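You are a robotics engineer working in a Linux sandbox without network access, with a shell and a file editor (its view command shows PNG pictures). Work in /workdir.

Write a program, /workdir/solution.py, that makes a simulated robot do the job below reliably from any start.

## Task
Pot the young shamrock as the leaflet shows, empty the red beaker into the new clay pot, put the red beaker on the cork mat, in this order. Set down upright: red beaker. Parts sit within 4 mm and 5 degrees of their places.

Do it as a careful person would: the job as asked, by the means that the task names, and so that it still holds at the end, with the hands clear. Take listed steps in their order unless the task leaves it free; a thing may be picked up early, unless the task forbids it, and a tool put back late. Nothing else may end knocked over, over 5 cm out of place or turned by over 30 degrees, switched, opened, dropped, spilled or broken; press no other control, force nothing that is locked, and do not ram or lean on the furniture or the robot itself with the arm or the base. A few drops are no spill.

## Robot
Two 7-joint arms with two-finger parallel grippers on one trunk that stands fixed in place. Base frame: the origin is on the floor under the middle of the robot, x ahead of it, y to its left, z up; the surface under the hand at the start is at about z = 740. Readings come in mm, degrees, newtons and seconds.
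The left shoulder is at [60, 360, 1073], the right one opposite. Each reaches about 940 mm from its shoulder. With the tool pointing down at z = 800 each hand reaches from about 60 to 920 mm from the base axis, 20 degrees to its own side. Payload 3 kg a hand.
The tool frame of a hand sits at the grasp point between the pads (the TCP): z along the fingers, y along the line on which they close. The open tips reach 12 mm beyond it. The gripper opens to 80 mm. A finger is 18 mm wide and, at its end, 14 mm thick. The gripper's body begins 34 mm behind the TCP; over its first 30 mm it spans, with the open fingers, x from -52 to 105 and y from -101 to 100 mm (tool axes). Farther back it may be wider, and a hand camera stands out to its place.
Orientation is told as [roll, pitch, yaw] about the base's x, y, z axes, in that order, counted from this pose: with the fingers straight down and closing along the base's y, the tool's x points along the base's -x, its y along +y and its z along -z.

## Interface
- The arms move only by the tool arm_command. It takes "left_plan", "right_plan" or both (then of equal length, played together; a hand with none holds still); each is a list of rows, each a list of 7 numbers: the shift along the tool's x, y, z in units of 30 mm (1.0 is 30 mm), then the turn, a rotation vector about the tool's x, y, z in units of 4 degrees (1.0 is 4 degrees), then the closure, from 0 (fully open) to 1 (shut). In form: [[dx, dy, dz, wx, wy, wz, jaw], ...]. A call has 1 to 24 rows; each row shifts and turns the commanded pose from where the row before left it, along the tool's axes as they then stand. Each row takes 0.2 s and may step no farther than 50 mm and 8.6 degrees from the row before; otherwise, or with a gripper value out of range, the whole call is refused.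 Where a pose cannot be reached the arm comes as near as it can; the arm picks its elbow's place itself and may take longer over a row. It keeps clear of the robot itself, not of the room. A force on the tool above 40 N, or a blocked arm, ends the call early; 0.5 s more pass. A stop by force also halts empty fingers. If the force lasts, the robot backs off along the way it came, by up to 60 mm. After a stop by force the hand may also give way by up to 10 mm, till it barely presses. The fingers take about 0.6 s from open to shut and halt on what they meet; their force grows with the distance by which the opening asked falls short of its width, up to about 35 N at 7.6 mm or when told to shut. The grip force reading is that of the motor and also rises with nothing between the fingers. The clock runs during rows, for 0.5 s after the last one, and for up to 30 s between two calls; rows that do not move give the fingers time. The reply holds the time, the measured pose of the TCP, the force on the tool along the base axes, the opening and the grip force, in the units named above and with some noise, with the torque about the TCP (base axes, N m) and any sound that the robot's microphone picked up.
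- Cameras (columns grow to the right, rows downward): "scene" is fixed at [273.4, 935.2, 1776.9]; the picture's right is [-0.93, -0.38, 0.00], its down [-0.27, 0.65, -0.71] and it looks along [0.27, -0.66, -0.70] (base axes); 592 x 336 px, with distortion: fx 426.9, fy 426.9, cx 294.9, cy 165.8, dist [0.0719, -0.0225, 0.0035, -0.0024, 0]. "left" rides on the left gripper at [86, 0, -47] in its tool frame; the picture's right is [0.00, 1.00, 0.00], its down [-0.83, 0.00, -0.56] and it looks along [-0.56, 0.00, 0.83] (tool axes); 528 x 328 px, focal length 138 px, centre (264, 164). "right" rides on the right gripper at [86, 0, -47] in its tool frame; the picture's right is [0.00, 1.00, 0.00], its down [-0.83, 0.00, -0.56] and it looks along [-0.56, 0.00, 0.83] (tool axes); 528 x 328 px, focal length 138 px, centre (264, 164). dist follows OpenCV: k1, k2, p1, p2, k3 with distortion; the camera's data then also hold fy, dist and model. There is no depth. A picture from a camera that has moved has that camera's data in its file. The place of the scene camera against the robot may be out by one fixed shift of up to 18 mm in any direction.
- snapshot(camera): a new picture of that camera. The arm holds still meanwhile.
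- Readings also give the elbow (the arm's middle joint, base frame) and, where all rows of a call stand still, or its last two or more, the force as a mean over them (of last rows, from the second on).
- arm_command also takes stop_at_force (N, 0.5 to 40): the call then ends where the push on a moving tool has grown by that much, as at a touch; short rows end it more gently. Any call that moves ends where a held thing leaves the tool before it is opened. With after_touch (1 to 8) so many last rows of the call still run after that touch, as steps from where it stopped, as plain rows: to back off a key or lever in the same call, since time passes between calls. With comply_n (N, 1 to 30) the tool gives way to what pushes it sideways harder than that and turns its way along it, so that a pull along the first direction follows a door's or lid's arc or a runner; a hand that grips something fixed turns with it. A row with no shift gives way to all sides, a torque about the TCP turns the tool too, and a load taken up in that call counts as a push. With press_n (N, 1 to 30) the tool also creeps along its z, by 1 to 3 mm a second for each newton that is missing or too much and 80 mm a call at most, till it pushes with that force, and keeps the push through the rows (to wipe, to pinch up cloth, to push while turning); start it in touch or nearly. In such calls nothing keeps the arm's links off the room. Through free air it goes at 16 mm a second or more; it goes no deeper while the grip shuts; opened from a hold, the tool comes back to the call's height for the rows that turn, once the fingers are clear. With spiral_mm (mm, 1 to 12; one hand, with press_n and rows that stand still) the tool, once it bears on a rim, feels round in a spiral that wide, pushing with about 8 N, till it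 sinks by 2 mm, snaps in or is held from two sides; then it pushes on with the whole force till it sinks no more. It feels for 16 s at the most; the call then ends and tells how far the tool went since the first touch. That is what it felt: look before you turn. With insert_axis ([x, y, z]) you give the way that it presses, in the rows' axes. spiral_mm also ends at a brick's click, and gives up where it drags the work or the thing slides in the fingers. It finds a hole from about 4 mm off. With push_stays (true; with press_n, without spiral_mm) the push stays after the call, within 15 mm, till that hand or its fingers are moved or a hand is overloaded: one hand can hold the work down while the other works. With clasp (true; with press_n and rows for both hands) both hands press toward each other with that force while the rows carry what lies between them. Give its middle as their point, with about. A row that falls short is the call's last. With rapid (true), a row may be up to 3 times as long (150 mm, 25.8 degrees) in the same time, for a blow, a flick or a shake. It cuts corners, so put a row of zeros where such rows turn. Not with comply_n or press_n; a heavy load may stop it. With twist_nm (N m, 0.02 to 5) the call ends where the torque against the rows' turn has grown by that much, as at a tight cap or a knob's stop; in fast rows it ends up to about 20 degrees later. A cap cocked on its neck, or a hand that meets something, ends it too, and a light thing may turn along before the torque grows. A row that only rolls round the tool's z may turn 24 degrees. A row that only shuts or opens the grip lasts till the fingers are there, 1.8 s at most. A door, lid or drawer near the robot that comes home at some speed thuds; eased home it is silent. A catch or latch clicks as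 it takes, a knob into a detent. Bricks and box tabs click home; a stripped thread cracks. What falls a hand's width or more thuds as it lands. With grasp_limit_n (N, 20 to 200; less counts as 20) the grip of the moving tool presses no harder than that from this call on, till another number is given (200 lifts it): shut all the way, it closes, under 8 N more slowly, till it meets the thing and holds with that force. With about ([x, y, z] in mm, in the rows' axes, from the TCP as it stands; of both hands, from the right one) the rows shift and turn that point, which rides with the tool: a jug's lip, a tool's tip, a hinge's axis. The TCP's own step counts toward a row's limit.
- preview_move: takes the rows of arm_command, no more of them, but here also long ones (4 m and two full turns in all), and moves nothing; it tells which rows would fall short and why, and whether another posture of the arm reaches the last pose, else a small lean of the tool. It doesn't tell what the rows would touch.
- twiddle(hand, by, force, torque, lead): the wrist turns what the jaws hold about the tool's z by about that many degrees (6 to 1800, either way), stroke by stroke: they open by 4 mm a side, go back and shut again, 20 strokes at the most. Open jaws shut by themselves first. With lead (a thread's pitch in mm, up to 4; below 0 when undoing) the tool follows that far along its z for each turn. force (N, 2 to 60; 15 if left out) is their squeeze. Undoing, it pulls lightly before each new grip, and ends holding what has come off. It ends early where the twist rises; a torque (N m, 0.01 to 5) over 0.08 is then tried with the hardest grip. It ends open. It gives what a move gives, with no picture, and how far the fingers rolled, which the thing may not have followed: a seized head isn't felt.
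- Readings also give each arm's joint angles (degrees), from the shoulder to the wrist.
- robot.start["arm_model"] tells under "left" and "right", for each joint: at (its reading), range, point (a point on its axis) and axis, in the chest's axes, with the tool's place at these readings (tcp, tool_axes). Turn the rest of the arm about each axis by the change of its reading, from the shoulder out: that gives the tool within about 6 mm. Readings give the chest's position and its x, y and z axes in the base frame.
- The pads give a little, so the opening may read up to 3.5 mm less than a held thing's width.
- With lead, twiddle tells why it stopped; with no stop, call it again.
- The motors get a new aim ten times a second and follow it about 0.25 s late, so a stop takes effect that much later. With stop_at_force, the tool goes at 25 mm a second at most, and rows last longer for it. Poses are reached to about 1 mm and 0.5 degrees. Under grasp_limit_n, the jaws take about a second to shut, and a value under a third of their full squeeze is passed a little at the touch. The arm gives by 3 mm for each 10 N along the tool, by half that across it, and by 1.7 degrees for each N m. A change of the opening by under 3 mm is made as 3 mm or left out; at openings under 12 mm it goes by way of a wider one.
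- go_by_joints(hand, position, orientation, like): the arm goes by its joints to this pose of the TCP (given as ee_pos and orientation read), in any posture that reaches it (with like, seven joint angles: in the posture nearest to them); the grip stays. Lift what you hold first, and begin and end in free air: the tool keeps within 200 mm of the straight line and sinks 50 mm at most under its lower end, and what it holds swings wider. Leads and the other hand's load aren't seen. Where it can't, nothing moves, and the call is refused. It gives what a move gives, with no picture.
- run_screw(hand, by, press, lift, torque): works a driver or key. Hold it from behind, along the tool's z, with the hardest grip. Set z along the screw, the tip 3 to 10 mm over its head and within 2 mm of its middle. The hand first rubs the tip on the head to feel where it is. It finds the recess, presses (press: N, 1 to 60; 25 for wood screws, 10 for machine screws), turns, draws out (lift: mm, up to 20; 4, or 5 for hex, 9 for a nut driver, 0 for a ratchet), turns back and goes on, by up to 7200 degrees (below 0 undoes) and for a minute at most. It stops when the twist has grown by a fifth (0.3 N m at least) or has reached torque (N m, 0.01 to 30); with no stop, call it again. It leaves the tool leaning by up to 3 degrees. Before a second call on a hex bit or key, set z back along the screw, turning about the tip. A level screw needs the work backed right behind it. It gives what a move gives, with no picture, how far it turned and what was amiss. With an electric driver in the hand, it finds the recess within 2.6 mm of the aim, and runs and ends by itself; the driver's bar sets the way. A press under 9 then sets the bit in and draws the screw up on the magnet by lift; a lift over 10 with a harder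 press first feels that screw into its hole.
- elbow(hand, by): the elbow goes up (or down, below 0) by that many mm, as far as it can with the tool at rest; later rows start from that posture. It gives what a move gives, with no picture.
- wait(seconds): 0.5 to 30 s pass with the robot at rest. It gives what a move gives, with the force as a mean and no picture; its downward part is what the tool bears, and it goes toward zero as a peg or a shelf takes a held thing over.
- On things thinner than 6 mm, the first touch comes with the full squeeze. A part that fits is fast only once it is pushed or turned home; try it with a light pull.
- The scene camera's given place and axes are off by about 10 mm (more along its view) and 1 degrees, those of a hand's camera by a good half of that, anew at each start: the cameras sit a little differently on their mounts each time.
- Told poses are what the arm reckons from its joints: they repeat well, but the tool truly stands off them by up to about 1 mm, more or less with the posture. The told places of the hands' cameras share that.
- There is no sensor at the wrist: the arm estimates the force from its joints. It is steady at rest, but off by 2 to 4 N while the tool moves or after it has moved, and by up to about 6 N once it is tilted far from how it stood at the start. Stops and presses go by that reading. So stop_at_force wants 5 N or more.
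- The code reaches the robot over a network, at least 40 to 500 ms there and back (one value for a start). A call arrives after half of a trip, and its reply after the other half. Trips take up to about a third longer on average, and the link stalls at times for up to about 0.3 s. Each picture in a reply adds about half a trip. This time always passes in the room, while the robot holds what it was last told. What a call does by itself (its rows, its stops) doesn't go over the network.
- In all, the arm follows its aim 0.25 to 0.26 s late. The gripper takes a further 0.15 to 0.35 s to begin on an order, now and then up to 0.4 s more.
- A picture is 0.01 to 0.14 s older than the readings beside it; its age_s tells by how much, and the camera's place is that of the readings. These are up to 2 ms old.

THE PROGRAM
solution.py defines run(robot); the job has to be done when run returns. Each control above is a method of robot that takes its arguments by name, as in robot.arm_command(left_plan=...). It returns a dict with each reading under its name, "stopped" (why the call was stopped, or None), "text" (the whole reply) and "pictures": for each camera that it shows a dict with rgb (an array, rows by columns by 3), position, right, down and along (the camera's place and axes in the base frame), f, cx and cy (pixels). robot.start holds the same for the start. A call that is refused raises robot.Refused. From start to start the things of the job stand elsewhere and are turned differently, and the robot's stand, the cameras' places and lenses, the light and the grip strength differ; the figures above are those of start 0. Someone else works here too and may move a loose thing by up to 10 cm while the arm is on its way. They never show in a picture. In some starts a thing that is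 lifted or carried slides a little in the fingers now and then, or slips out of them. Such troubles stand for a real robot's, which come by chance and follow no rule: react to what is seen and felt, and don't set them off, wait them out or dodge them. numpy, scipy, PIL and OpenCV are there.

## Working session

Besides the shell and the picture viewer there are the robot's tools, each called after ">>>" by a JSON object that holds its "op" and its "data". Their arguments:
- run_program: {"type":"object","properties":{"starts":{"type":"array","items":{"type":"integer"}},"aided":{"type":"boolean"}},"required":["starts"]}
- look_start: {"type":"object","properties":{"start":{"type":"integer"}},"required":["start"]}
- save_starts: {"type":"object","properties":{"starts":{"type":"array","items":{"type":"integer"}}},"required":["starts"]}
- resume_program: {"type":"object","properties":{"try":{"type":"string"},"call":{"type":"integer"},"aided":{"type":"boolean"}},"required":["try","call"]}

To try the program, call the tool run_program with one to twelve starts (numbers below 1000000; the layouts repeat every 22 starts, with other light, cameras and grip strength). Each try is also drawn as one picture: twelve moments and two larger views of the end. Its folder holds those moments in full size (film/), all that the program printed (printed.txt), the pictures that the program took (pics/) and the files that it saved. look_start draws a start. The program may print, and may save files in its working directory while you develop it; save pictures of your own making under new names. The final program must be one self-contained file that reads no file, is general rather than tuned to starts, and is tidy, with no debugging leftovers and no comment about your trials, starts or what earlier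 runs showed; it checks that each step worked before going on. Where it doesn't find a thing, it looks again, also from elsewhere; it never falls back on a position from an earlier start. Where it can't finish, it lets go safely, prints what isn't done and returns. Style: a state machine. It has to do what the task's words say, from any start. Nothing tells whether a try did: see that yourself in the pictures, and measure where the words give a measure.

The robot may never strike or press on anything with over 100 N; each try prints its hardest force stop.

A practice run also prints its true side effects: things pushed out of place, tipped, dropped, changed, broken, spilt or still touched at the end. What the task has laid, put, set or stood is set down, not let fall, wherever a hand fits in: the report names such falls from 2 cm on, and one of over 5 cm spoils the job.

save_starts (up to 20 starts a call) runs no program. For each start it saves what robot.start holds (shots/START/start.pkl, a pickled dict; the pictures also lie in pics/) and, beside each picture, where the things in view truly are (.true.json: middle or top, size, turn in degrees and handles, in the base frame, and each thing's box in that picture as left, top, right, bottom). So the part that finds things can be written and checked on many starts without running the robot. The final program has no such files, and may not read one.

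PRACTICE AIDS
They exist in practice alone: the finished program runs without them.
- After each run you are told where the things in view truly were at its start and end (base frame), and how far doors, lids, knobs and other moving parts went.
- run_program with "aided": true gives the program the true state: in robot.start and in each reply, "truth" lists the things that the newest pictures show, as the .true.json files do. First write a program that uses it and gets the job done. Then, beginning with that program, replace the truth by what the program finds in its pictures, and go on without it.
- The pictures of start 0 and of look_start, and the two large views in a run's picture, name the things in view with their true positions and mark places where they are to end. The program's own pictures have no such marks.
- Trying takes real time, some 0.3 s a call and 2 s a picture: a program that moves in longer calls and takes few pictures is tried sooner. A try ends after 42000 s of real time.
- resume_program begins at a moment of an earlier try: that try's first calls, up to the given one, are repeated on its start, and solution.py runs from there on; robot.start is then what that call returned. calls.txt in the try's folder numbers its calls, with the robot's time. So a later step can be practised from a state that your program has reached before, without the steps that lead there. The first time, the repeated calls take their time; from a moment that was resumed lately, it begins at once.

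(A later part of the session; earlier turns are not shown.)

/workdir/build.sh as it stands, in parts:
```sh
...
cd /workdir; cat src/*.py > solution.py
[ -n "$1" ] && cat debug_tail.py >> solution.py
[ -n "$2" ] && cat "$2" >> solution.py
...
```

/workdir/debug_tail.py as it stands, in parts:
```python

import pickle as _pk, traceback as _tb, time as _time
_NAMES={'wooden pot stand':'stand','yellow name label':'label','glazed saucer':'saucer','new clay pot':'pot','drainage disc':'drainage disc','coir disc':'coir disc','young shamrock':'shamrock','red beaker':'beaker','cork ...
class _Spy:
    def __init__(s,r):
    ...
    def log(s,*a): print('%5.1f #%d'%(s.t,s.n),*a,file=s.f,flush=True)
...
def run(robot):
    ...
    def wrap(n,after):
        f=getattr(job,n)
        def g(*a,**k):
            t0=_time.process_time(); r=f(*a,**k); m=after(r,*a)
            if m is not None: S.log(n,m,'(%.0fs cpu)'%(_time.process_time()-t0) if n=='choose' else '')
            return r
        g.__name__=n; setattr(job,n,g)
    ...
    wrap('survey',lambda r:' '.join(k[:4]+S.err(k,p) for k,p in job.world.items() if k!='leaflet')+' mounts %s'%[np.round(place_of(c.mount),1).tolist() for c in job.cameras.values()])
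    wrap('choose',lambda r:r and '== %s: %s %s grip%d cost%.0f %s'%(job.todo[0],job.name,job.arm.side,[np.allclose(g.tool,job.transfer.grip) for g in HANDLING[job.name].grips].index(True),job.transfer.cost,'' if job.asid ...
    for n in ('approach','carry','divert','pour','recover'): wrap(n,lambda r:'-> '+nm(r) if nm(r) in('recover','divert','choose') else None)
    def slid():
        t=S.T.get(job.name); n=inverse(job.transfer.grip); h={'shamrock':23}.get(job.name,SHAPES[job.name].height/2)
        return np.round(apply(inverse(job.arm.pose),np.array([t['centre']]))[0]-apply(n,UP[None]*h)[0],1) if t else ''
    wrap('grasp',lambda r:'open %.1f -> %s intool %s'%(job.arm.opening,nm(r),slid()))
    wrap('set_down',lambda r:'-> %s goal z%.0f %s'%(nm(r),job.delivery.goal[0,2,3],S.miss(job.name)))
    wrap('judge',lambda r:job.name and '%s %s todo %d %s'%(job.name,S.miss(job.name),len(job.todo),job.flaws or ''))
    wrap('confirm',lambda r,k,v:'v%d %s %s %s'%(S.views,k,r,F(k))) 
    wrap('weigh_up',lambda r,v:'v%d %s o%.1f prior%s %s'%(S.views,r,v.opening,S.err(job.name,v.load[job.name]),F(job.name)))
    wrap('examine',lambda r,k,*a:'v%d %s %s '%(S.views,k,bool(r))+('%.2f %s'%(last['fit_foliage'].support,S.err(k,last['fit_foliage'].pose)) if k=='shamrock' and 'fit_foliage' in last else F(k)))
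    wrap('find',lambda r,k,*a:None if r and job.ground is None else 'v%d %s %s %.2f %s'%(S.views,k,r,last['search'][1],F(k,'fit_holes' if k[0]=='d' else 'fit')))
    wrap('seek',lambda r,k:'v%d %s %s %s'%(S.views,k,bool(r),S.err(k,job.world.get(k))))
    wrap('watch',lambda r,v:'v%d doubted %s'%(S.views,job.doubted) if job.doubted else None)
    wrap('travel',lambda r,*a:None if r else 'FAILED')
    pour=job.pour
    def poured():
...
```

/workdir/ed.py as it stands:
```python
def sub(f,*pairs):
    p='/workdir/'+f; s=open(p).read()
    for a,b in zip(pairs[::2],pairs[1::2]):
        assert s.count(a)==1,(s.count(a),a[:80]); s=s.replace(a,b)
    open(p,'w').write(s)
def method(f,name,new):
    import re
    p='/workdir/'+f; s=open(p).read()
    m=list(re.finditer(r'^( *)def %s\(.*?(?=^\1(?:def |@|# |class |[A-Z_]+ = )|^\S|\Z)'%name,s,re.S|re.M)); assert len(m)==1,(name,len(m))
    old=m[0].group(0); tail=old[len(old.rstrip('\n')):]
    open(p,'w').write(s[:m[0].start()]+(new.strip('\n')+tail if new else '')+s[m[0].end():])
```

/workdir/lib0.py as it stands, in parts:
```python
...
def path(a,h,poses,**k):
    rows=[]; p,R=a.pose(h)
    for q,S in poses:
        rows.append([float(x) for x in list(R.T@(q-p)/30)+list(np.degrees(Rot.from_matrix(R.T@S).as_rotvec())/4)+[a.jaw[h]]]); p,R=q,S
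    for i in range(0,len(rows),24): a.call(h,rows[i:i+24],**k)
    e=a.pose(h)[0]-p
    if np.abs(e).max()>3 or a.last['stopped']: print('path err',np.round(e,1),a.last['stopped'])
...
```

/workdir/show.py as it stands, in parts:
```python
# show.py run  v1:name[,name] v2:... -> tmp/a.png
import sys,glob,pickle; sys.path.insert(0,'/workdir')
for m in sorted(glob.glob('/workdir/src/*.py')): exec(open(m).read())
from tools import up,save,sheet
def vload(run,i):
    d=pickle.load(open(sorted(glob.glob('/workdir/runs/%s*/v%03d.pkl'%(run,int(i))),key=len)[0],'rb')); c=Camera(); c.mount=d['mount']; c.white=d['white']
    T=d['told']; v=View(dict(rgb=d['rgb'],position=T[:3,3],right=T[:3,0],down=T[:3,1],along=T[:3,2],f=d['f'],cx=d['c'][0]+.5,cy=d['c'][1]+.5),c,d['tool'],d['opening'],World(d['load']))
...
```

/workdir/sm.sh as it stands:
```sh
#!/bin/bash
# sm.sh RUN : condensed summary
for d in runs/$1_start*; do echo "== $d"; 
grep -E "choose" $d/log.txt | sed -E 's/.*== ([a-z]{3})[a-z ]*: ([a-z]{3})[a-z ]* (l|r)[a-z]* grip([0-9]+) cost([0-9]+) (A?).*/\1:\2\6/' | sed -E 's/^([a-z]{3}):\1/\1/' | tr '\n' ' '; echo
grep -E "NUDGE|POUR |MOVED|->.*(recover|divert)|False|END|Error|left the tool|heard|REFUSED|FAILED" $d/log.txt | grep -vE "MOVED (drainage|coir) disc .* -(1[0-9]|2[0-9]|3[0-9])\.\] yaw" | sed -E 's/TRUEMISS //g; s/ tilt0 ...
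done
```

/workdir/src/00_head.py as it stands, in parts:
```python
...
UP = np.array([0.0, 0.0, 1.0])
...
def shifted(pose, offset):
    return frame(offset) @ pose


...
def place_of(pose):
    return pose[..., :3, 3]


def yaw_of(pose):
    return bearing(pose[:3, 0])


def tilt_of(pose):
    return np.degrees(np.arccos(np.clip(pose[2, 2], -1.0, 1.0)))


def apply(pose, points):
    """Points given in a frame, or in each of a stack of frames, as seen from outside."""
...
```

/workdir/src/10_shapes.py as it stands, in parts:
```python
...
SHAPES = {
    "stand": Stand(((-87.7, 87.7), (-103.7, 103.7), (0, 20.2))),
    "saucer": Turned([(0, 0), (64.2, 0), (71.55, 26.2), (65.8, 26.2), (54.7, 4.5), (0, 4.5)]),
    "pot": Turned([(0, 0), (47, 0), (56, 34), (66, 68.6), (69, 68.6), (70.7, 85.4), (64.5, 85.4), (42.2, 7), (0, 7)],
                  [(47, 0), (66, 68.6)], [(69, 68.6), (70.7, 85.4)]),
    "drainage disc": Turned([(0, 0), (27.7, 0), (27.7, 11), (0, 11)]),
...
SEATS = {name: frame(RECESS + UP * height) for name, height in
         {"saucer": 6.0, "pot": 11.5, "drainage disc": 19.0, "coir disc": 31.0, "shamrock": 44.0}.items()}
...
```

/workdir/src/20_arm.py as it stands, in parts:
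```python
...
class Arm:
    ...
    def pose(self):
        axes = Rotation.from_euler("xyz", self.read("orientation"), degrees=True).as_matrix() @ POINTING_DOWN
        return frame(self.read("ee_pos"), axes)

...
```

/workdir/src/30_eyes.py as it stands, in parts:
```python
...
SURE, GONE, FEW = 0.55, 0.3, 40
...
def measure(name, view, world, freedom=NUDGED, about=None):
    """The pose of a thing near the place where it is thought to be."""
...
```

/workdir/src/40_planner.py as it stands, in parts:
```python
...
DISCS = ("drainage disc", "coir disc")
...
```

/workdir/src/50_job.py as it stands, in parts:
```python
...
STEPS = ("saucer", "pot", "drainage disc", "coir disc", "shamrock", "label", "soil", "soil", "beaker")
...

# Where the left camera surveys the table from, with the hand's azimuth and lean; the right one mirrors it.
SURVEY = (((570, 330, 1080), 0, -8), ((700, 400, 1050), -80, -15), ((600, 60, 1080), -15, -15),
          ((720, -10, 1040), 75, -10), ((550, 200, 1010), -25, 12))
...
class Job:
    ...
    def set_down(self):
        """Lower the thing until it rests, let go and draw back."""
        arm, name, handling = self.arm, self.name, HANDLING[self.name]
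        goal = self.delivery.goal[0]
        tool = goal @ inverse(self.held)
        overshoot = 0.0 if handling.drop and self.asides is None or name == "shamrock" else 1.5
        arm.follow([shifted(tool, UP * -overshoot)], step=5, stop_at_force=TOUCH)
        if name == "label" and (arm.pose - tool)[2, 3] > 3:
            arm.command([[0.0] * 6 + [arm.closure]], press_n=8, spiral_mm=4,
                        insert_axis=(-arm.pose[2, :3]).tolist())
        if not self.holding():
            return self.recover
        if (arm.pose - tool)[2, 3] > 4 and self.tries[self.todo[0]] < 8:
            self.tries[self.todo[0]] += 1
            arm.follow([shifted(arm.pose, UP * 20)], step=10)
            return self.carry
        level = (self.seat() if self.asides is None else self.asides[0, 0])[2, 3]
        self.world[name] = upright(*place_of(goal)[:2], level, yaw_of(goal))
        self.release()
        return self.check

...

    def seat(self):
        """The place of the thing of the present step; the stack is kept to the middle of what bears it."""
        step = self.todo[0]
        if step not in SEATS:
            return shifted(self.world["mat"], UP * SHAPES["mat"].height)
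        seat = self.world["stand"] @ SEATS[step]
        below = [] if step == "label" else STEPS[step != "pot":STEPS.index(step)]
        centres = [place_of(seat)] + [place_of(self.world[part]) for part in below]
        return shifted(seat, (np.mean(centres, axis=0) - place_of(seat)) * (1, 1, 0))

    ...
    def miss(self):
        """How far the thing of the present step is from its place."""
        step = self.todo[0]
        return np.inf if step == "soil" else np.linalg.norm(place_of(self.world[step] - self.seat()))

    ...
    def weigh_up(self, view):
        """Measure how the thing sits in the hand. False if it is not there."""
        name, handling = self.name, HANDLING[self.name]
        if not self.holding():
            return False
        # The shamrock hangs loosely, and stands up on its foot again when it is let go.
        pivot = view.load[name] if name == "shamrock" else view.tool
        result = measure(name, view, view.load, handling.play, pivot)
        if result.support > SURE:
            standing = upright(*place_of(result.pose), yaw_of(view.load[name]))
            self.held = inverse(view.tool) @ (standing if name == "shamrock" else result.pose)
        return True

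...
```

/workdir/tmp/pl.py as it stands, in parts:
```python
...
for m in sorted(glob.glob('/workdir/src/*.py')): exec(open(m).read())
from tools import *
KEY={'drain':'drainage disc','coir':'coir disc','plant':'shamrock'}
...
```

```bash
cd /workdir && python3 - <<'EOF'
import sys; sys.path.insert(0,'/workdir')
from ed import *
method('src/50_job.py','seat','''    def seat(self):
        """The place of the thing of the present step; a part of the stack also keeps near to the one below it."""
        step = self.todo[0]
        if step not in SEATS:
            return shifted(self.world["mat"], UP * SHAPES["mat"].height)
        seat = shifted(self.world["stand"] @ SEATS[step], -SHOVE * (step in (*DISCS, "shamrock")))
        below = seat if step in ("saucer", "label") else self.world[STEPS[STEPS.index(step) - 1]]
        return shifted(seat, place_of(below - seat) * (1, 1, 0) / 3)
''')
sub('src/50_job.py','''        if (arm.pose - tool)[2, 3] > 4 and self.tries[self.todo[0]] < 8:
            self.tries[self.todo[0]] += 1
''','''        if (arm.pose - tool)[2, 3] > 4 and self.stumbles < 6:
            self.stumbles += 1
''','''        result = measure(name, view, view.load, handling.play, pivot)
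        if result.support > SURE:
''','''        result = measure(name, view, view.load, handling.play, pivot)
        # The beaker is so near to the lens that little of its outline shows, and a middling fit may be far out.
        if result.support > (0.8 if name == "beaker" else SURE):
''','''
# Where the left camera surveys''','''
# The soil is poured from the robot's side, and shoves what lies in the pot away from it.
SHOVE = np.array([0.9, 0.0, 0.0])

# Where the left camera surveys''')
sub('src/00_head.py','''def tilt_of(pose):
    return np.degrees(np.arccos(np.clip(pose[2, 2], -1.0, 1.0)))


''','')
sub('debug_tail.py',"import pickle as _pk, traceback as _tb, time as _time\n","import pickle as _pk, traceback as _tb, time as _time\ndef tilt_of(pose): return np.degrees(np.arccos(np.clip(pose[2, 2], -1.0, 1.0)))\n",
"""    wrap('judge',lambda r:job.name and '%s %s todo %d %s'%(job.name,S.miss(job.name),len(job.todo),job.flaws or ''))
""","""    jd=job.judge
    def judge():
        k=job.todo[0]
        if k!='soil' and job.miss()<20:
            B=job.world['stand']; S.log('SEEN',k,'%.1f'%job.miss(),'seen (%.1f,%.1f)'%tuple((place_of(job.world[k]-B@SEATS[k])@B[:3,:3])[:2]) if k in SEATS else '',S.miss(k),'yaw %.0f'%yaw_of(B))
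        return jd()
    job.judge=judge
""")
sub('show.py',"from tools import up,save,sheet\n","from tools import up,save,sheet\ntilt_of=lambda p:np.degrees(np.arccos(np.clip(p[2,2],-1,1)))\n")
EOF
sed -i 's/^from tools import \*$/from tools import *\ntilt_of=lambda p:np.degrees(np.arccos(np.clip(p[2,2],-1,1)))/' /tmp/pl.py; ./build.sh debug
```

```text
1794 solution.py
```

>>> {"op": "run_program", "data": {"starts": [312,313,316,317,318,319,320,321], "aided": true}}

```text
start 312: the program ran to its end; ended at 585 s after 311 calls; force stops 0; side effects: none; picture: runs/109_start312/film.png
truly, at the start (base frame, mm): wooden pot stand middle [677.0, 42.0, 750.0], turned -63.0 degrees; yellow name label middle [623.0, -138.0, 769.0], turned -99.0 degrees; glazed saucer middle [651.0, 270.0, 753.0], turned -168.0 degrees; new clay pot middle [854.0, 396.0, 783.0], turned 87.0 degrees; drainage disc middle [583.0, 439.0, 746.0], turned -116.0 degrees; coir disc middle [717.0, 411.0, 747.0], turned 50.0 degrees; young shamrock middle [745.0, -314.0, 763.0], turned 125.0 degrees; red beaker middle [787.0, -162.0, 810.0], turned 85.0 degrees; cork mat top [589.0, -290.0, 745.0], turned -87.0 degrees; first young leaf tuft middle [722.0, -296.0, 830.0], turned to 0.0 degrees (shut -45.0, open 60.0); second young leaf tuft middle [723.0, -330.0, 834.0], turned to 0.0 degrees (shut -45.0, open 60.0); fifth young leaf tuft middle [754.0, -288.0, 834.0], turned to 0.0 degrees (shut -45.0, open 60.0); third young leaf tuft middle [754.0, -338.0, 838.0], turned to 0.0 degrees (shut -45.0, open 60.0); fourth young leaf tuft middle [772.0, -314.0, 836.0], turned to 0.0 degrees (shut -45.0, open 60.0); cork mat middle [589.0, -290.0, 743.0], turned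 -87.0 degrees
truly, at the end (base frame, mm): wooden pot stand middle [677.0, 42.0, 750.0], turned -63.0 degrees; yellow name label middle [599.0, 2.0, 769.0], turned -63.0 degrees; glazed saucer middle [691.0, 51.0, 759.0], turned 179.0 degrees; new clay pot middle [692.0, 49.0, 795.0], turned 21.0 degrees; young shamrock middle [691.0, 50.0, 807.0], turned 152.0 degrees; red beaker middle [590.0, -289.0, 816.0], turned -32.0 degrees; cork mat top [589.0, -290.0, 745.0], turned -87.0 degrees
truly, parts that move: first young leaf tuft turns from -45 (shut) to 60 (open) degrees: 0 at the start, -0.9 to 0 on the way, -0.7 at the end; second young leaf tuft turns from -45 (shut) to 60 (open) degrees: 0 at the start, -17.7 to 0 on the way, -0.6 at the end; fifth young leaf tuft turns from -45 (shut) to 60 (open) degrees: 0 at the start, -29.9 to 0 on the way, -0.6 at the end; third young leaf tuft turns from -45 (shut) to 60 (open) degrees: 0 at the start, 0 to 0.1 on the way, 0 at the end; fourth young leaf tuft turns from -45 (shut) to 60 (open) degrees: 0 at the start, 0 to 0 on the way, -0 at the end

start 313: the program ran to its end; ended at 776 s after 327 calls; force stops 0; side effects: none; picture: runs/109_start313/film.png
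truly, at the start (base frame, mm): wooden pot stand middle [825.0, -74.0, 750.0], turned -103.0 degrees; yellow name label middle [618.0, -177.0, 769.0], turned -101.0 degrees; glazed saucer middle [604.0, 239.0, 753.0], turned -179.0 degrees; new clay pot middle [765.0, 288.0, 783.0], turned 89.0 degrees; drainage disc middle [590.0, 386.0, 746.0], turned -158.0 degrees; coir disc middle [742.0, 449.0, 747.0], turned -146.0 degrees; young shamrock middle [622.0, -1.0, 763.0], turned 142.0 degrees; red beaker middle [863.0, -316.0, 810.0], turned 91.0 degrees; cork mat top [653.0, -369.0, 745.0], turned -50.0 degrees; cork mat middle [653.0, -369.0, 743.0], turned -50.0 degrees; little label block middle [618.0, -177.0, 750.0], turned -101.0 degrees; third young leaf tuft middle [637.0, -22.0, 838.0], turned to 0.0 degrees (shut -45.0, open 60.0); second young leaf tuft middle [605.0, -23.0, 834.0], turned to 0.0 degrees (shut -45.0, open 60.0); fifth young leaf tuft middle [624.0, 27.0, 834.0], turned to 0.0 degrees (shut -45.0, open 60.0); fourth young leaf tuft middle [648.0, 6.0, 836.0], turned to 0.0 degrees (shut -45.0, open 60.0); first young leaf tuft middle [595.0, 10.0, 830.0], turned to 0.0 degrees (shut -45.0, open 60.0)
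truly, at the end (base frame, mm): wooden pot stand middle [802.0, -88.0, 750.0], turned -102.0 degrees; yellow name label middle [717.0, -69.0, 769.0], turned -102.0 degrees; glazed saucer middle [819.0, -93.0, 759.0], turned 106.0 degrees; new clay pot middle [819.0, -93.0, 795.0], turned 104.0 degrees; coir disc middle [820.0, -90.0, 777.0], turned 93.0 degrees; young shamrock middle [825.0, -91.0, 807.0], turned 125.0 degrees; red beaker middle [652.0, -368.0, 816.0], turned 54.0 degrees; cork mat top [653.0, -369.0, 745.0], turned -50.0 degrees
truly, parts that move: third young leaf tuft turns from -45 (shut) to 60 (open) degrees: 0 at the start, -0.2 to 0 on the way, -0.2 at the end; second young leaf tuft turns from -45 (shut) to 60 (open) degrees: 0 at the start, -18.6 to 0 on the way, -0.2 at the end; fifth young leaf tuft turns from -45 (shut) to 60 (open) degrees: 0 at the start, -29 to 0 on the way, -0.7 at the end; fourth young leaf tuft turns from -45 (shut) to 60 (open) degrees: 0 at the start, 0 to 0.7 on the way, 0.6 at the end; first young leaf tuft turns from -45 (shut) to 60 (open) degrees: 0 at the start, -2 to 0 on the way, 0 at the end

start 316: the program ran to its end; ended at 675 s after 325 calls; force stops 0; side effects: none; picture: runs/109_start316/film.png
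truly, at the start (base frame, mm): wooden pot stand middle [644.0, -73.0, 750.0], turned -92.0 degrees; yellow name label middle [609.0, -264.0, 769.0], turned -98.0 degrees; glazed saucer middle [855.0, 298.0, 753.0], turned -52.0 degrees; new clay pot middle [633.0, 181.0, 783.0], turned 176.0 degrees; drainage disc middle [805.0, 76.0, 746.0], turned 131.0 degrees; coir disc middle [857.0, -25.0, 747.0], turned -115.0 degrees; young shamrock middle [901.0, -130.0, 763.0], turned -116.0 degrees; red beaker middle [705.0, -257.0, 810.0], turned -72.0 degrees; cork mat top [732.0, -480.0, 745.0], turned -73.0 degrees; little label block middle [609.0, -264.0, 750.0], turned -98.0 degrees; cork mat middle [732.0, -480.0, 743.0], turned -73.0 degrees
truly, at the end (base frame, mm): wooden pot stand middle [644.0, -73.0, 750.0], turned -92.0 degrees; yellow name label middle [556.0, -71.0, 769.0], turned -92.0 degrees; glazed saucer middle [659.0, -74.0, 759.0], turned -99.0 degrees; new clay pot middle [659.0, -74.0, 795.0], turned -179.0 degrees; young shamrock middle [659.0, -73.0, 807.0], turned -120.0 degrees; red beaker middle [732.0, -481.0, 816.0], turned 141.0 degrees; cork mat top [732.0, -480.0, 745.0], turned -73.0 degrees
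truly, parts that move: fourth young leaf tuft turns from -45 (shut) to 60 (open) degrees: 0 at the start, -32 to 0 on the way, -0.6 at the end; fifth young leaf tuft turns from -45 (shut) to 60 (open) degrees: 0 at the start, -7.3 to 0 on the way, -0.7 at the end; third young leaf tuft turns from -45 (shut) to 60 (open) degrees: 0 at the start, 0 to 7.1 on the way, 0.6 at the end; first young leaf tuft turns from -45 (shut) to 60 (open) degrees: 0 at the start, -17.4 to 0 on the way, 0 at the end; second young leaf tuft turns from -45 (shut) to 60 (open) degrees: 0 at the start, -21.8 to 0.1 on the way, -0.6 at the end

start 317: the program ran to its end; ended at 593 s after 274 calls; force stops 0; side effects: none; picture: runs/109_start317/film.png
truly, at the start (base frame, mm): wooden pot stand middle [608.0, 9.0, 750.0], turned -2.0 degrees; yellow name label middle [612.0, -154.0, 769.0], turned -101.0 degrees; glazed saucer middle [620.0, 215.0, 753.0], turned -87.0 degrees; new clay pot middle [828.0, 218.0, 783.0], turned -86.0 degrees; drainage disc middle [716.0, 345.0, 746.0], turned -166.0 degrees; coir disc middle [884.0, 352.0, 747.0], turned 17.0 degrees; young shamrock middle [746.0, 82.0, 763.0], turned -90.0 degrees; red beaker middle [750.0, -309.0, 810.0], turned -45.0 degrees; cork mat top [611.0, -377.0, 745.0], turned -118.0 degrees; fourth young leaf tuft middle [725.0, 98.0, 836.0], turned to 0.0 degrees (shut -45.0, open 60.0); third young leaf tuft middle [753.0, 107.0, 838.0], turned to 0.0 degrees (shut -45.0, open 60.0); fifth young leaf tuft middle [723.0, 67.0, 834.0], turned to 0.0 degrees (shut -45.0, open 60.0); second young leaf tuft middle [774.0, 82.0, 834.0], turned to 0.0 degrees (shut -45.0, open 60.0); first young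 leaf tuft middle [754.0, 54.0, 830.0], turned to 0.0 degrees (shut -45.0, open 60.0); little label block middle [612.0, -154.0, 750.0], turned -101.0 degrees; cork mat middle [611.0, -377.0, 743.0], turned -118.0 degrees
truly, at the end (base frame, mm): wooden pot stand middle [608.0, 9.0, 750.0], turned -2.0 degrees; yellow name label middle [604.0, -78.0, 769.0], turned -2.0 degrees; glazed saucer middle [609.0, 25.0, 759.0], turned -90.0 degrees; new clay pot middle [610.0, 26.0, 795.0], turned -134.0 degrees; coir disc middle [605.0, 25.0, 777.0], turned 17.0 degrees; young shamrock middle [610.0, 31.0, 807.0], turned -40.0 degrees; red beaker middle [613.0, -375.0, 816.0], turned 139.0 degrees; cork mat top [611.0, -377.0, 745.0], turned -118.0 degrees; cork mat middle [611.0, -377.0, 743.0], turned -118.0 degrees
truly, parts that move: fourth young leaf tuft turns from -45 (shut) to 60 (open) degrees: 0 at the start, -6.5 to 0 on the way, -0.7 at the end; third young leaf tuft turns from -45 (shut) to 60 (open) degrees: 0 at the start, -0.6 to 0 on the way, -0.6 at the end; fifth young leaf tuft turns from -45 (shut) to 60 (open) degrees: 0 at the start, -28.5 to 0.3 on the way, -0.7 at the end; second young leaf tuft turns from -45 (shut) to 60 (open) degrees: 0 at the start, -17.8 to 0 on the way, -0.2 at the end; first young leaf tuft turns from -45 (shut) to 60 (open) degrees: 0 at the start, -2.3 to 0 on the way, -0.3 at the end

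start 318: the program ran to its end; ended at 694 s after 329 calls; force stops 0; side effects: none; picture: runs/109_start318/film.png
truly, at the start (base frame, mm): wooden pot stand middle [811.0, -81.0, 750.0], turned -161.0 degrees; yellow name label middle [648.0, -86.0, 769.0], turned -95.0 degrees; glazed saucer middle [614.0, 257.0, 753.0], turned -95.0 degrees; new clay pot middle [815.0, 276.0, 783.0], turned 168.0 degrees; drainage disc middle [599.0, 392.0, 746.0], turned 75.0 degrees; coir disc middle [842.0, 442.0, 747.0], turned 24.0 degrees; young shamrock middle [781.0, -320.0, 763.0], turned 138.0 degrees; red beaker middle [557.0, -79.0, 810.0], turned -76.0 degrees; cork mat top [616.0, -222.0, 745.0], turned -95.0 degrees; first young leaf tuft middle [755.0, -307.0, 830.0], turned to 0.0 degrees (shut -45.0, open 60.0); second young leaf tuft middle [763.0, -341.0, 834.0], turned to 0.0 degrees (shut -45.0, open 60.0); fifth young leaf tuft middle [785.0, -293.0, 834.0], turned to 0.0 degrees (shut -45.0, open 60.0); third young leaf tuft middle [795.0, -342.0, 838.0], turned to 0.0 degrees (shut -45.0, open 60.0); fourth young leaf tuft middle [807.0, -315.0, 836.0], turned to 0.0 degrees (shut -45.0, open 60.0); cork mat middle [616.0, -222.0, 743.0], turned -95.0 degrees
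truly, at the end (base frame, mm): wooden pot stand middle [811.0, -81.0, 750.0], turned -161.0 degrees; yellow name label middle [784.0, 2.0, 769.0], turned -161.0 degrees; glazed saucer middle [816.0, -96.0, 759.0], turned -106.0 degrees; new clay pot middle [817.0, -95.0, 795.0], turned 142.0 degrees; young shamrock middle [817.0, -94.0, 807.0], turned 143.0 degrees; red beaker middle [616.0, -222.0, 816.0], turned -96.0 degrees; cork mat top [616.0, -222.0, 745.0], turned -95.0 degrees
truly, parts that move: first young leaf tuft turns from -45 (shut) to 60 (open) degrees: 0 at the start, -2.3 to 0 on the way, -0.6 at the end; second young leaf tuft turns from -45 (shut) to 60 (open) degrees: 0 at the start, -18.2 to 0 on the way, -0.5 at the end; fifth young leaf tuft turns from -45 (shut) to 60 (open) degrees: 0 at the start, -29.7 to 0 on the way, -0.7 at the end; third young leaf tuft turns from -45 (shut) to 60 (open) degrees: 0 at the start, 0 to 0 on the way, -0 at the end; fourth young leaf tuft turns from -45 (shut) to 60 (open) degrees: 0 at the start, 0 to 0 on the way, 0 at the end

start 319: the program ran to its end; ended at 730 s after 364 calls; force stops 0; side effects: none; picture: runs/109_start319/film.png
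truly, at the start (base frame, mm): wooden pot stand middle [816.0, -64.0, 750.0], turned -80.0 degrees; yellow name label middle [618.0, -166.0, 769.0], turned -115.0 degrees; glazed saucer middle [624.0, 146.0, 753.0], turned -173.0 degrees; new clay pot middle [834.0, 158.0, 783.0], turned -66.0 degrees; drainage disc middle [648.0, 360.0, 746.0], turned -155.0 degrees; coir disc middle [553.0, 382.0, 747.0], turned 111.0 degrees; young shamrock middle [774.0, -291.0, 763.0], turned 130.0 degrees; red beaker middle [779.0, -395.0, 810.0], turned 159.0 degrees; cork mat top [638.0, -369.0, 745.0], turned -94.0 degrees; first young leaf tuft middle [750.0, -275.0, 830.0], turned to 0.0 degrees (shut -45.0, open 60.0); little label block middle [618.0, -166.0, 750.0], turned -115.0 degrees; second young leaf tuft middle [753.0, -309.0, 834.0], turned to 0.0 degrees (shut -45.0, open 60.0); cork mat middle [638.0, -369.0, 743.0], turned -94.0 degrees
truly, at the end (base frame, mm): wooden pot stand middle [790.0, -79.0, 750.0], turned -80.0 degrees; yellow name label middle [704.0, -94.0, 769.0], turned -80.0 degrees; glazed saucer middle [805.0, -75.0, 759.0], turned 165.0 degrees; new clay pot middle [805.0, -76.0, 795.0], turned -86.0 degrees; young shamrock middle [805.0, -75.0, 807.0], turned 154.0 degrees; red beaker middle [637.0, -369.0, 816.0], turned 135.0 degrees; cork mat top [638.0, -369.0, 745.0], turned -94.0 degrees; cork mat middle [638.0, -369.0, 743.0], turned -94.0 degrees
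truly, parts that move: first young leaf tuft turns from -45 (shut) to 60 (open) degrees: 0 at the start, -6 to 0 on the way, -0.6 at the end; second young leaf tuft turns from -45 (shut) to 60 (open) degrees: 0 at the start, -19.4 to 0 on the way, -0.6 at the end; fifth young leaf tuft turns from -45 (shut) to 60 (open) degrees: 0 at the start, -30.6 to 0 on the way, -0.6 at the end; fourth young leaf tuft turns from -45 (shut) to 60 (open) degrees: 0 at the start, 0 to 0 on the way, 0 at the end; third young leaf tuft turns from -45 (shut) to 60 (open) degrees: 0 at the start, 0 to 0 on the way, 0 at the end

start 320: the program ran to its end; ended at 557 s after 256 calls; force stops 0; side effects: none; picture: runs/109_start320/film.png
truly, at the start (base frame, mm): wooden pot stand middle [731.0, 28.0, 750.0], turned 70.0 degrees; yellow name label middle [681.0, -157.0, 769.0], turned -85.0 degrees; glazed saucer middle [685.0, 309.0, 753.0], turned -176.0 degrees; new clay pot middle [851.0, 290.0, 783.0], turned 89.0 degrees; drainage disc middle [594.0, 445.0, 746.0], turned -104.0 degrees; coir disc middle [731.0, 514.0, 747.0], turned -168.0 degrees; young shamrock middle [795.0, -197.0, 763.0], turned -58.0 degrees; red beaker middle [770.0, -323.0, 810.0], turned 75.0 degrees; cork mat top [619.0, -321.0, 745.0], turned 61.0 degrees; fourth young leaf tuft middle [768.0, -194.0, 836.0], turned to 0.0 degrees (shut -45.0, open 60.0); fifth young leaf tuft middle [784.0, -222.0, 834.0], turned to 0.0 degrees (shut -45.0, open 60.0); third young leaf tuft middle [788.0, -172.0, 838.0], turned to 0.0 degrees (shut -45.0, open 60.0); cork mat middle [619.0, -321.0, 743.0], turned 61.0 degrees; first young leaf tuft middle [817.0, -216.0, 830.0],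 turned to 0.0 degrees (shut -45.0, open 60.0); second young leaf tuft middle [818.0, -182.0, 834.0], turned to 0.0 degrees (shut -45.0, open 60.0); little label block middle [681.0, -157.0, 750.0], turned -85.0 degrees
truly, at the end (base frame, mm): wooden pot stand middle [688.0, 27.0, 750.0], turned 57.0 degrees; yellow name label middle [761.0, -21.0, 769.0], turned 57.0 degrees; glazed saucer middle [673.0, 34.0, 759.0], turned 151.0 degrees; new clay pot middle [674.0, 36.0, 795.0], turned 38.0 degrees; coir disc middle [674.0, 36.0, 777.0], turned 152.0 degrees; young shamrock middle [676.0, 36.0, 807.0], turned -3.0 degrees; red beaker middle [619.0, -320.0, 816.0], turned 32.0 degrees; cork mat top [619.0, -321.0, 745.0], turned 61.0 degrees
truly, parts that move: fourth young leaf tuft turns from -45 (shut) to 60 (open) degrees: 0 at the start, -12 to 0 on the way, -0.6 at the end; fifth young leaf tuft turns from -45 (shut) to 60 (open) degrees: 0 at the start, 0 to 0 on the way, -0 at the end; third young leaf tuft turns from -45 (shut) to 60 (open) degrees: 0 at the start, -0.2 to 0 on the way, -0.1 at the end; first young leaf tuft turns from -45 (shut) to 60 (open) degrees: 0 at the start, 0 to 0 on the way, 0 at the end; second young leaf tuft turns from -45 (shut) to 60 (open) degrees: 0 at the start, -21.2 to 0 on the way, -0.7 at the end

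start 321: the program ran to its end; ended at 432 s after 249 calls; force stops 0; side effects: none; picture: runs/109_start321/film.png
truly, at the start (base frame, mm): wooden pot stand middle [805.0, -172.0, 750.0], turned -81.0 degrees; yellow name label middle [606.0, -288.0, 769.0], turned -100.0 degrees; glazed saucer middle [623.0, 104.0, 753.0], turned -31.0 degrees; new clay pot middle [827.0, 35.0, 783.0], turned -6.0 degrees; drainage disc middle [653.0, 277.0, 746.0], turned 17.0 degrees; coir disc middle [869.0, 288.0, 747.0], turned 35.0 degrees; young shamrock middle [762.0, -368.0, 763.0], turned -156.0 degrees; red beaker middle [850.0, -505.0, 810.0], turned 160.0 degrees; cork mat top [710.0, -528.0, 745.0], turned -115.0 degrees; fifth young leaf tuft middle [739.0, -353.0, 834.0], turned to 0.0 degrees (shut -45.0, open 60.0); first young leaf tuft middle [739.0, -386.0, 830.0], turned to 0.0 degrees (shut -45.0, open 60.0); little label block middle [606.0, -288.0, 750.0], turned -100.0 degrees; fourth young leaf tuft middle [768.0, -342.0, 836.0], turned to 0.0 degrees (shut -45.0, open 60.0); second young leaf tuft middle [773.0, -393.0, 834.0], turned to 0.0 degrees (shut -45.0, open 60.0); third young leaf tuft middle [787.0, -364.0, 838.0], turned to 0.0 degrees (shut -45.0, open 60.0); cork mat middle [710.0, -528.0, 743.0], turned -115.0 degrees
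truly, at the end (base frame, mm): wooden pot stand middle [805.0, -172.0, 750.0], turned -81.0 degrees; yellow name label middle [706.0, -200.0, 763.0], turned -89.0 degrees; glazed saucer middle [820.0, -170.0, 759.0], turned -39.0 degrees; new clay pot middle [821.0, -170.0, 795.0], turned -28.0 degrees; young shamrock middle [820.0, -170.0, 807.0], turned -143.0 degrees; red beaker middle [850.0, -505.0, 810.0], turned 160.0 degrees; cork mat top [710.0, -528.0, 745.0], turned -115.0 degrees
truly, parts that move: fifth young leaf tuft turns from -45 (shut) to 60 (open) degrees: 0 at the start, -39.8 to 0 on the way, -0.5 at the end; first young leaf tuft turns from -45 (shut) to 60 (open) degrees: 0 at the start, -2.3 to 2.4 on the way, -0.6 at the end; fourth young leaf tuft turns from -45 (shut) to 60 (open) degrees: 0 at the start, 0 to 0 on the way, 0 at the end; second young leaf tuft turns from -45 (shut) to 60 (open) degrees: 0 at the start, -18.7 to 0 on the way, -0.6 at the end; third young leaf tuft turns from -45 (shut) to 60 (open) degrees: 0 at the start, 0 to 0.1 on the way, 0 at the end
Stopped: cannot find the label
label: not done
soil: not done
beaker: not done
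```

```bash
cd /workdir; sed -i 's/NUDGE|POUR |MOVED/NUDGE|MOVED/' sm.sh; ./sm.sh 109 190
```

```text
== runs/109_start312
sau sau pot dra coi coi:lab sha lab soi:bea bea 
 66.9 #29    MOVED saucer [651.0, 270.0, 753.0] [-25.  56.   1.] yaw 3.0 tilt 0 arm_command tcp [-221.  210.  367.] -> [-0. 89. 52.]
 66.9 #30    MOVED saucer [626.0, 326.0, 754.0] [-2.  5.  0.] yaw 0.0 tilt 0 snapshot tcp [25. 33. 51.] -> [-626. -326. -754.]
 66.9 #30 confirm v12 saucer False s0.00/226 
 66.9 #30 approach -> recover 
246.3 #143    MOVED coir disc [692.0, 47.0, 777.0] [-2.  4.  0.] yaw 0.0 tilt 0 arm_command tcp [ 5. -9. 45.] -> [ 3. -6. 45.]
250.4 #145 NUDGE coir disc (2.4,-0.4) z771 > (-2.1,-0.3) z771 way 4.3 az 186 divert (0.6,0.5) z752
512.1 #257    MOVED beaker [590.0, -290.0, 816.0] [-14.  -2.   0.] yaw 13.0 tilt 0 arm_command tcp [ -2.   2. -12.] -> [ -2.   2. -12.]
513.2 #258    MOVED beaker [576.0, -292.0, 816.0] [8. 6. 0.] yaw 3.0 tilt 0 arm_command tcp [ 12.   4. -12.] -> [ 12.   4. -12.]
585.3 #311 END todo [] [] sauc (-1.7,0.6) z746 pot (0.6,0.5) z752 drai (0.1,-0.3) z759 coir (-2.6,-1.2) z771 sham (-0.8,0.1) z784 labe (0.2,-0.2) z747 beak (-0.9,1.1) z746
== runs/109_start313
sau:staA sau pot draA dra coiA coi coi sha lab soi:bea 
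406.2 #177    STOP arm_command stopped in row 10 (right hand): the held thing left the tool; the commanded pose is now th
406.2 #177    TEXT heard heard: thud [36. 46. -1. 79.  1. 54. -1.]
406.2 #177 carry -> recover 
685.3 #295    MOVED shamrock [823.0, -92.0, 807.0] [-3. -1.  0.] yaw 10.0 tilt 0 arm_command tcp [ 45. 111. 108.] -> [-18. 118. 112.]
691.1 #296    MOVED shamrock [820.0, -93.0, 807.0] [3. 0. 0.] yaw -8.0 tilt 0 arm_command tcp [-15. 119. 112.] -> [ 44. 109. 117.]
696.9 #297    MOVED shamrock [823.0, -93.0, 807.0] [-4.  1.  0.] yaw 12.0 tilt 0 arm_command tcp [ 41. 109. 117.] -> [-18. 115. 122.]
702.6 #298    MOVED shamrock [819.0, -92.0, 807.0] [6. 0. 0.] yaw -15.0 tilt 0 arm_command tcp [-14. 114. 122.] -> [ 44. 104. 126.]
736.5 #309    MOVED beaker [657.0, -371.0, 833.0] [ -5.   4. -17.] yaw 0.0 tilt 1 arm_command tcp [ -5.   6. -31.] -> [ -6.   6. -31.]
775.7 #327 END todo [] [] sauc (1.4,1.7) z746 pot (1.4,1.7) z752 drai (-0.6,1.3) z759 coir (-1.8,2.0) z771 sham (-1.8,7.1) z784 labe (-0.9,0.4) z747 beak (-1.4,-0.1) z746
== runs/109_start316
sau sau pot pot dra coi:shaA coi coi:lab sha lab soi:bea 
 71.3 #29    MOVED saucer [855.0, 298.0, 753.0] [-61.  -9.   1.] yaw 0.0 tilt 0 arm_command tcp [-425.  182.  367.] -> [-44.  77.  50.]
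 71.3 #30    MOVED saucer [794.0, 289.0, 754.0] [-20.  -4.   0.] yaw 0.0 tilt 0 snapshot tcp [17. 86. 49.] -> [-794. -289. -754.]
 71.3 #30 confirm v12 saucer False s0.01/226 
 71.3 #30 approach -> recover 
344.7 #189    MOVED coir disc [655.0, -78.0, 777.0] [5. 4. 0.] yaw 0.0 tilt 0 arm_command tcp [-11. -10.  36.] -> [-6. -5. 36.]
349.3 #191 NUDGE coir disc (4.6,-4.8) z771 > (0.4,0.0) z771 way 6.0 az 132 divert (0.5,-1.0) z752
674.8 #325 END todo [] [] sauc (0.5,-1.0) z746 pot (0.5,-1.0) z752 drai (0.4,1.0) z759 coir (0.5,-1.0) z771 sham (-0.5,-1.0) z784 labe (1.1,-0.5) z747 beak (1.0,-0.3) z746
== runs/109_start317
sau pot dra dra:lab coi sha lab soi:bea 
212.3 #111 NUDGE drainage disc (-2.6,1.9) z759 > (-0.6,1.0) z759 way 3.6 az -33 divert (1.4,1.1) z752
498.2 #237    MOVED shamrock [607.0, 25.0, 807.0] [1. 3. 0.] yaw 2.0 tilt 0 arm_command tcp [-124.    3.  104.] -> [ -52. -111.  107.]
503.7 #238    MOVED shamrock [608.0, 28.0, 807.0] [3. 3. 0.] yaw 0.0 tilt 0 arm_command tcp [ -53. -114.  107.] -> [-122.    0.  113.]
558.0 #253    MOVED beaker [609.0, -381.0, 832.0] [  3.   6. -15.] yaw 0.0 tilt 1 arm_command tcp [  4.   8. -35.] -> [  4.   8. -35.]
562.5 #256    MOVED label [604.0, -78.0, 769.0] [2. 3. 1.] yaw 0.0 tilt 13 arm_command tcp [  10. -295.   28.] -> [  31. -257.   34.]
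565.6 #257    MOVED label [606.0, -75.0, 770.0] [-2. -3. -1.] yaw 0.0 tilt 0 arm_command tcp [  29. -260.   33.] -> [  30. -258.  317.]
592.5 #274 END todo [] [] sauc (0.4,0.0) z746 pot (1.4,1.1) z752 drai (-0.6,1.0) z759 coir (-3.6,-0.1) z771 sham (1.2,6.1) z784 labe (-1.0,0.4) z747 beak (-2.7,0.8) z746
== runs/109_start318
sau sau pot draA dra coiA coi sha lab:beaA lab soi:bea 
 67.3 #30    MOVED saucer [614.0, 257.0, 753.0] [-22. -79.   1.] yaw 0.0 tilt 0 arm_command tcp [-88.  -0. 142.] -> [-89.   0.  52.]
 67.3 #31 confirm v12 saucer False s0.02/226 
 67.3 #31 approach -> recover 
694.3 #329 END todo [] [] sauc (0.2,-0.2) z746 pot (-1.1,-0.8) z752 drai (-2.4,-1.4) z759 coir (-2.1,-0.5) z771 sham (-1.4,-1.8) z784 labe (-1.5,0.2) z747 beak (0.0,0.0) z746
== runs/109_start319
sau:staA sau pot pot pot draA dra dra:lab coiA coi sha lab soi:bea 
136.6 #78    STOP arm_command stopped in row 7 (left hand): the held thing left the tool; the commanded pose is now the 
136.6 #78 carry -> recover 
137.8 #79    MOVED pot [774.0, 176.0, 789.0] [11. -1. -6.] yaw -12.0 tilt 0 arm_command tcp [ -9. -79.  98.] -> [ -9. -79.  98.]
158.4 #95    STOP arm_command stopped in row 12 (left hand): the held thing left the tool; the commanded pose is now the
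158.4 #95 carry -> recover 
159.6 #96    MOVED pot [757.0, 66.0, 795.0] [  9.  -2. -12.] yaw 5.0 tilt 0 arm_command tcp [ -6. -77.  85.] -> [ -6. -76.  85.]
167.0 #101 find v35 pot False 0.60 s0.33/296 
340.1 #187 NUDGE drainage disc (-1.9,-3.5) z759 > (-0.5,-1.7) z759 way 4.1 az 62 divert (-0.3,-0.7) z752
729.4 #364 END todo [] [] sauc (-1.3,-0.5) z746 pot (-0.3,-0.7) z752 drai (-0.5,-1.7) z759 coir (0.8,0.1) z771 sham (-1.3,-0.5) z784 labe (-0.2,0.2) z747 beak (0.1,-1.0) z746
== runs/109_start320
sau:staA sau pot dra coi sha lab soi:bea 
556.8 #256 END todo [] [] sauc (-2.3,0.4) z746 pot (-0.1,0.6) z752 drai (-0.9,0.1) z759 coir (-0.1,0.6) z771 sham (1.0,-1.0) z784 labe (-0.5,0.1) z747 beak (0.9,0.5) z746
== runs/109_start321
sau sau pot dra coiA coi sha sha lab 
 63.7 #30    MOVED saucer [623.0, 104.0, 753.0] [ -2. -92.   1.] yaw 1.0 tilt 0 arm_command tcp [-75.  43. 142.] -> [-77.  44.  52.]
 63.7 #31 confirm v12 saucer False s0.02/218 
 63.7 #31 approach -> recover 
378.8 #213    MOVED label [709.0, -193.0, 771.0] [-3. -7. -8.] yaw -9.0 tilt 90 arm_command tcp [11.  2. 20.] -> [11.  2. 20.]
387.8 #219 examine v64 label False s0.54/52 
391.3 #223 find v66 label False 0.56 s0.42/91 
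391.3 #223 find v66 label False 0.55 s0.30/89 
428.1 #247 find v76 label False 0.45 s0.20/374 
428.1 #247 seek v76 label False 
431.7 #249 END todo ['label', 'soil', 'soil', 'beaker'] [] sauc (0.4,-0.9) z746 pot (0.5,0.1) z752 drai (0.7,1.1) z759 coir (-0.5,0.3) z771 sham (0.4,-0.9) z784 labe (12.2,-14.7) z761 tilt90
```

```bash
cd /workdir && for s in 313 317; do sed -n '/choose == soil/,$p' runs/109_start$s/log.txt | grep -vE "confirm|MOVED" | sed -E 's/TRUEMISS //g; s/ tilt0//g' | cut -c1-150; done; sed -n '/choose == label/,/examine/p' runs/109_start321/log.txt | sed -E 's/TRUEMISS //g; s/ tilt0//g' | cut -c1-170
```

```text
560.3 #253 choose == soil: beaker right grip0 cost9  (3s cpu)
599.8 #275 weigh_up v81 True o52.8 priore(-1.0,-0.3,-0.3) s0.83/144 e(-0.4,-0.5,0.1) 
599.8 #275 grasp open 52.8 -> carry intool [ 0.3 -0.2  1.2] 
607.8 #277 weigh_up v82 True o53.0 priore(-0.4,0.8,-0.2 t0/1) s0.92/139 e(-0.6,0.9,-0.2 t1/1) 
613.1 #278 POUR (130, -60, 65) az -89 plant-rel 129 e(0.5,1.3,-0.8) e(-0.7,-0.3,-0.1) (-0.8,2.2) z784
651.0 #287 weigh_up v83 True o52.1 priore(-1.8,1.5,-8.3 t0/1) s0.59/138 e(0.7,-0.3,-0.6 t2/1) 
651.0 #287 POURED (-0.8,2.2) z784 (-0.6,1.3) z771 (1.4,1.7) z752
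655.9 #289 weigh_up v84 True o52.1 priore(-2.0,1.3,-9.1 t0/2) s0.61/160 e(-0.6,0.7,-8.4 t2/2) 
658.7 #290 POUR (290, 60, 30) az 73 plant-rel 292 e(0.5,1.3,-0.8) e(-2.4,0.3,-8.5 t0/1) (-0.8,2.2) z784
724.4 #304 weigh_up v85 True o51.6 priore(-4.6,2.2,-19.3 t0/5) s0.58/187 e(-1.3,0.7,-20.5 t5/5) 
724.4 #304 POURED (-1.8,7.1) z784 (-1.8,2.0) z771 (1.4,1.7) z752
730.6 #306 weigh_up v86 True o51.6 priore(-3.8,3.0,-19.3 t0/4) s0.56/182 e(-2.2,1.2,-22.7 t6/4) 
741.9 #312 REL beak g0 o51.6 t5 4.4 -1.1 18.1 > -1.1 0.7 1.1
741.9 #312 set_down -> check goal z745 (-1.4,-0.1) z746 
751.6 #317 examine v87 beaker True s0.79/92 e(1.5,1.0,-1.1) 
751.6 #317 SEEN beaker 1.5  (-1.4,-0.1) z746 yaw -102
775.7 #327 END todo [] [] sauc (1.4,1.7) z746 pot (1.4,1.7) z752 drai (-0.6,1.3) z759 coir (-1.8,2.0) z771 sham (-1.8,7.1) z784 labe (-0.9,0.4) z747 b
357.1 #193 choose == soil: beaker right grip0 cost6  (8s cpu)
395.2 #216 weigh_up v66 True o53.4 priore(1.0,0.8,0.2) s0.96/141 e(0.9,1.1,1.3) 
395.2 #216 grasp open 53.4 -> carry intool [-0.2 -0.2 -0.5] 
407.6 #218 weigh_up v67 True o53.4 priore(0.2,0.2,0.8) s0.95/142 e(0.0,0.2,0.8) 
417.2 #219 POUR (60, -60, 65) az 18 plant-rel 59 e(-0.3,-0.2,-0.8) e(0.0,1.4,0.6) (-0.6,-0.0) z784
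453.0 #228 weigh_up v68 True o53.0 priore(0.4,-0.8,-1.4) s0.99/139 e(0.6,-0.0,1.4) 
453.0 #228 POURED (-1.6,-0.0) z784 (-2.6,-0.1) z771 (1.4,1.1) z752
472.6 #232 weigh_up v69 True o53.0 priore(0.9,-0.7,1.4) s0.95/138 e(0.8,-0.8,1.4) 
478.3 #233 POUR (280, -90, 65) az -121 plant-rel 280 e(-0.3,-0.2,-0.8) e(-0.2,-0.7,1.1) (-1.6,-0.0) z784
542.8 #247 weigh_up v70 True o52.4 priore(-0.1,-0.0,-11.0 t0/1) s0.44/148 e(-0.0,-1.1,-10.4 t1/1) 
542.8 #247 POURED (1.2,6.1) z784 (-3.6,-0.1) z771 (1.4,1.1) z752
552.5 #250 weigh_up v71 True o51.9 priore(2.9,4.6,-18.9 t0/4) s0.80/120 e(1.0,1.4,-19.4 t6/4) 
562.5 #256 REL beak g0 o51.9 t4 5.2 0.0 17.1 > -1.9 -0.7 1.1
562.5 #256 set_down -> check goal z745 (-2.7,0.8) z746 
570.3 #261 examine v72 beaker True s0.93/91 e(1.0,-0.1,-1.1) 
570.3 #261 SEEN beaker 3.0  (-2.7,0.8) z746 yaw -2
592.5 #274 END todo [] [] sauc (0.4,0.0) z746 pot (1.4,1.1) z752 drai (-0.6,1.0) z759 coir (-3.6,-0.1) z771 sham (1.2,6.1) z784 labe (-1.0,0.4) z747 b
337.3 #194 choose == label: label right grip4 cost10  (0s cpu)
348.3 #199 confirm v59 label True s0.99/94 e(-0.1,-0.4,-0.3 y0) 
349.9 #201 confirm v60 label True s0.98/113 e(-0.1,-0.2,-0.3 y0) 
351.6 #203 confirm v61 label True s0.99/134 e(0.4,-0.3,-0.3 y0) 
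355.9 #207 weigh_up v62 True o55.2 priore(0.2,-0.5,-0.3 y0) s0.92/120 e(0.7,-0.6,-1.0 y0 t2/0) 
355.9 #207 grasp open 55.2 -> carry intool [-0.2 -0.  -0.2] 
358.5 #209 weigh_up v63 True o55.2 priore(0.5,-0.4,-1.5 y0 t0/2) s0.95/119 e(0.5,-0.4,-2.1 y0 t1/2) 
358.5 #209 confirm v63 stand True s1.00/166 e(0.6,0.1,0.1 y0) 
362.6 #211    STOP arm_command stopped in row 13 (right hand): the force on the tool changed by as much as was asked; the
377.6 #212    STOP arm_command stopped in row 1 (right hand): it sank and bears again, or is held from two sides; the com
378.8 #213    MOVED label [709.0, -193.0, 771.0] [-3. -7. -8.] yaw -9.0 tilt 90 arm_command tcp [11.  2. 20.] -> [11.  2. 20.]
380.7 #214 REL labe g4 o55.2 t39 11.3 -5.3 2.3 > 15.4 -11.7 -5.7
380.7 #214 set_down -> check goal z747 (12.2,-14.7) z761 tilt90 
387.8 #219 confirm v64 stand True s0.87/152 e(0.8,0.4,0.1 y0) 
387.8 #219 examine v64 label False s0.54/52 e(3.8,0.5,5.7 y4 t0/90) 
```

```bash
cd /workdir && python3 show.py cols=3 k=1 109_start313 82:beak 83:beak 85:beak 109_start317 69:beak 70:beak 71:beak; grep -h "mounts" runs/109_start31[37]/log.txt runs/108_start311/log.txt | sed 's/.*mounts//'
```

```text
 [[-2.8, -3.4, -4.7], [3.5, 0.1, 3.1]] 
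 [[-1.5, 1.2, -2.3], [0.5, 1.6, 0.9]] 
 [[8.1, -3.1, 6.1], [6.0, 3.7, 10.4]] 
```

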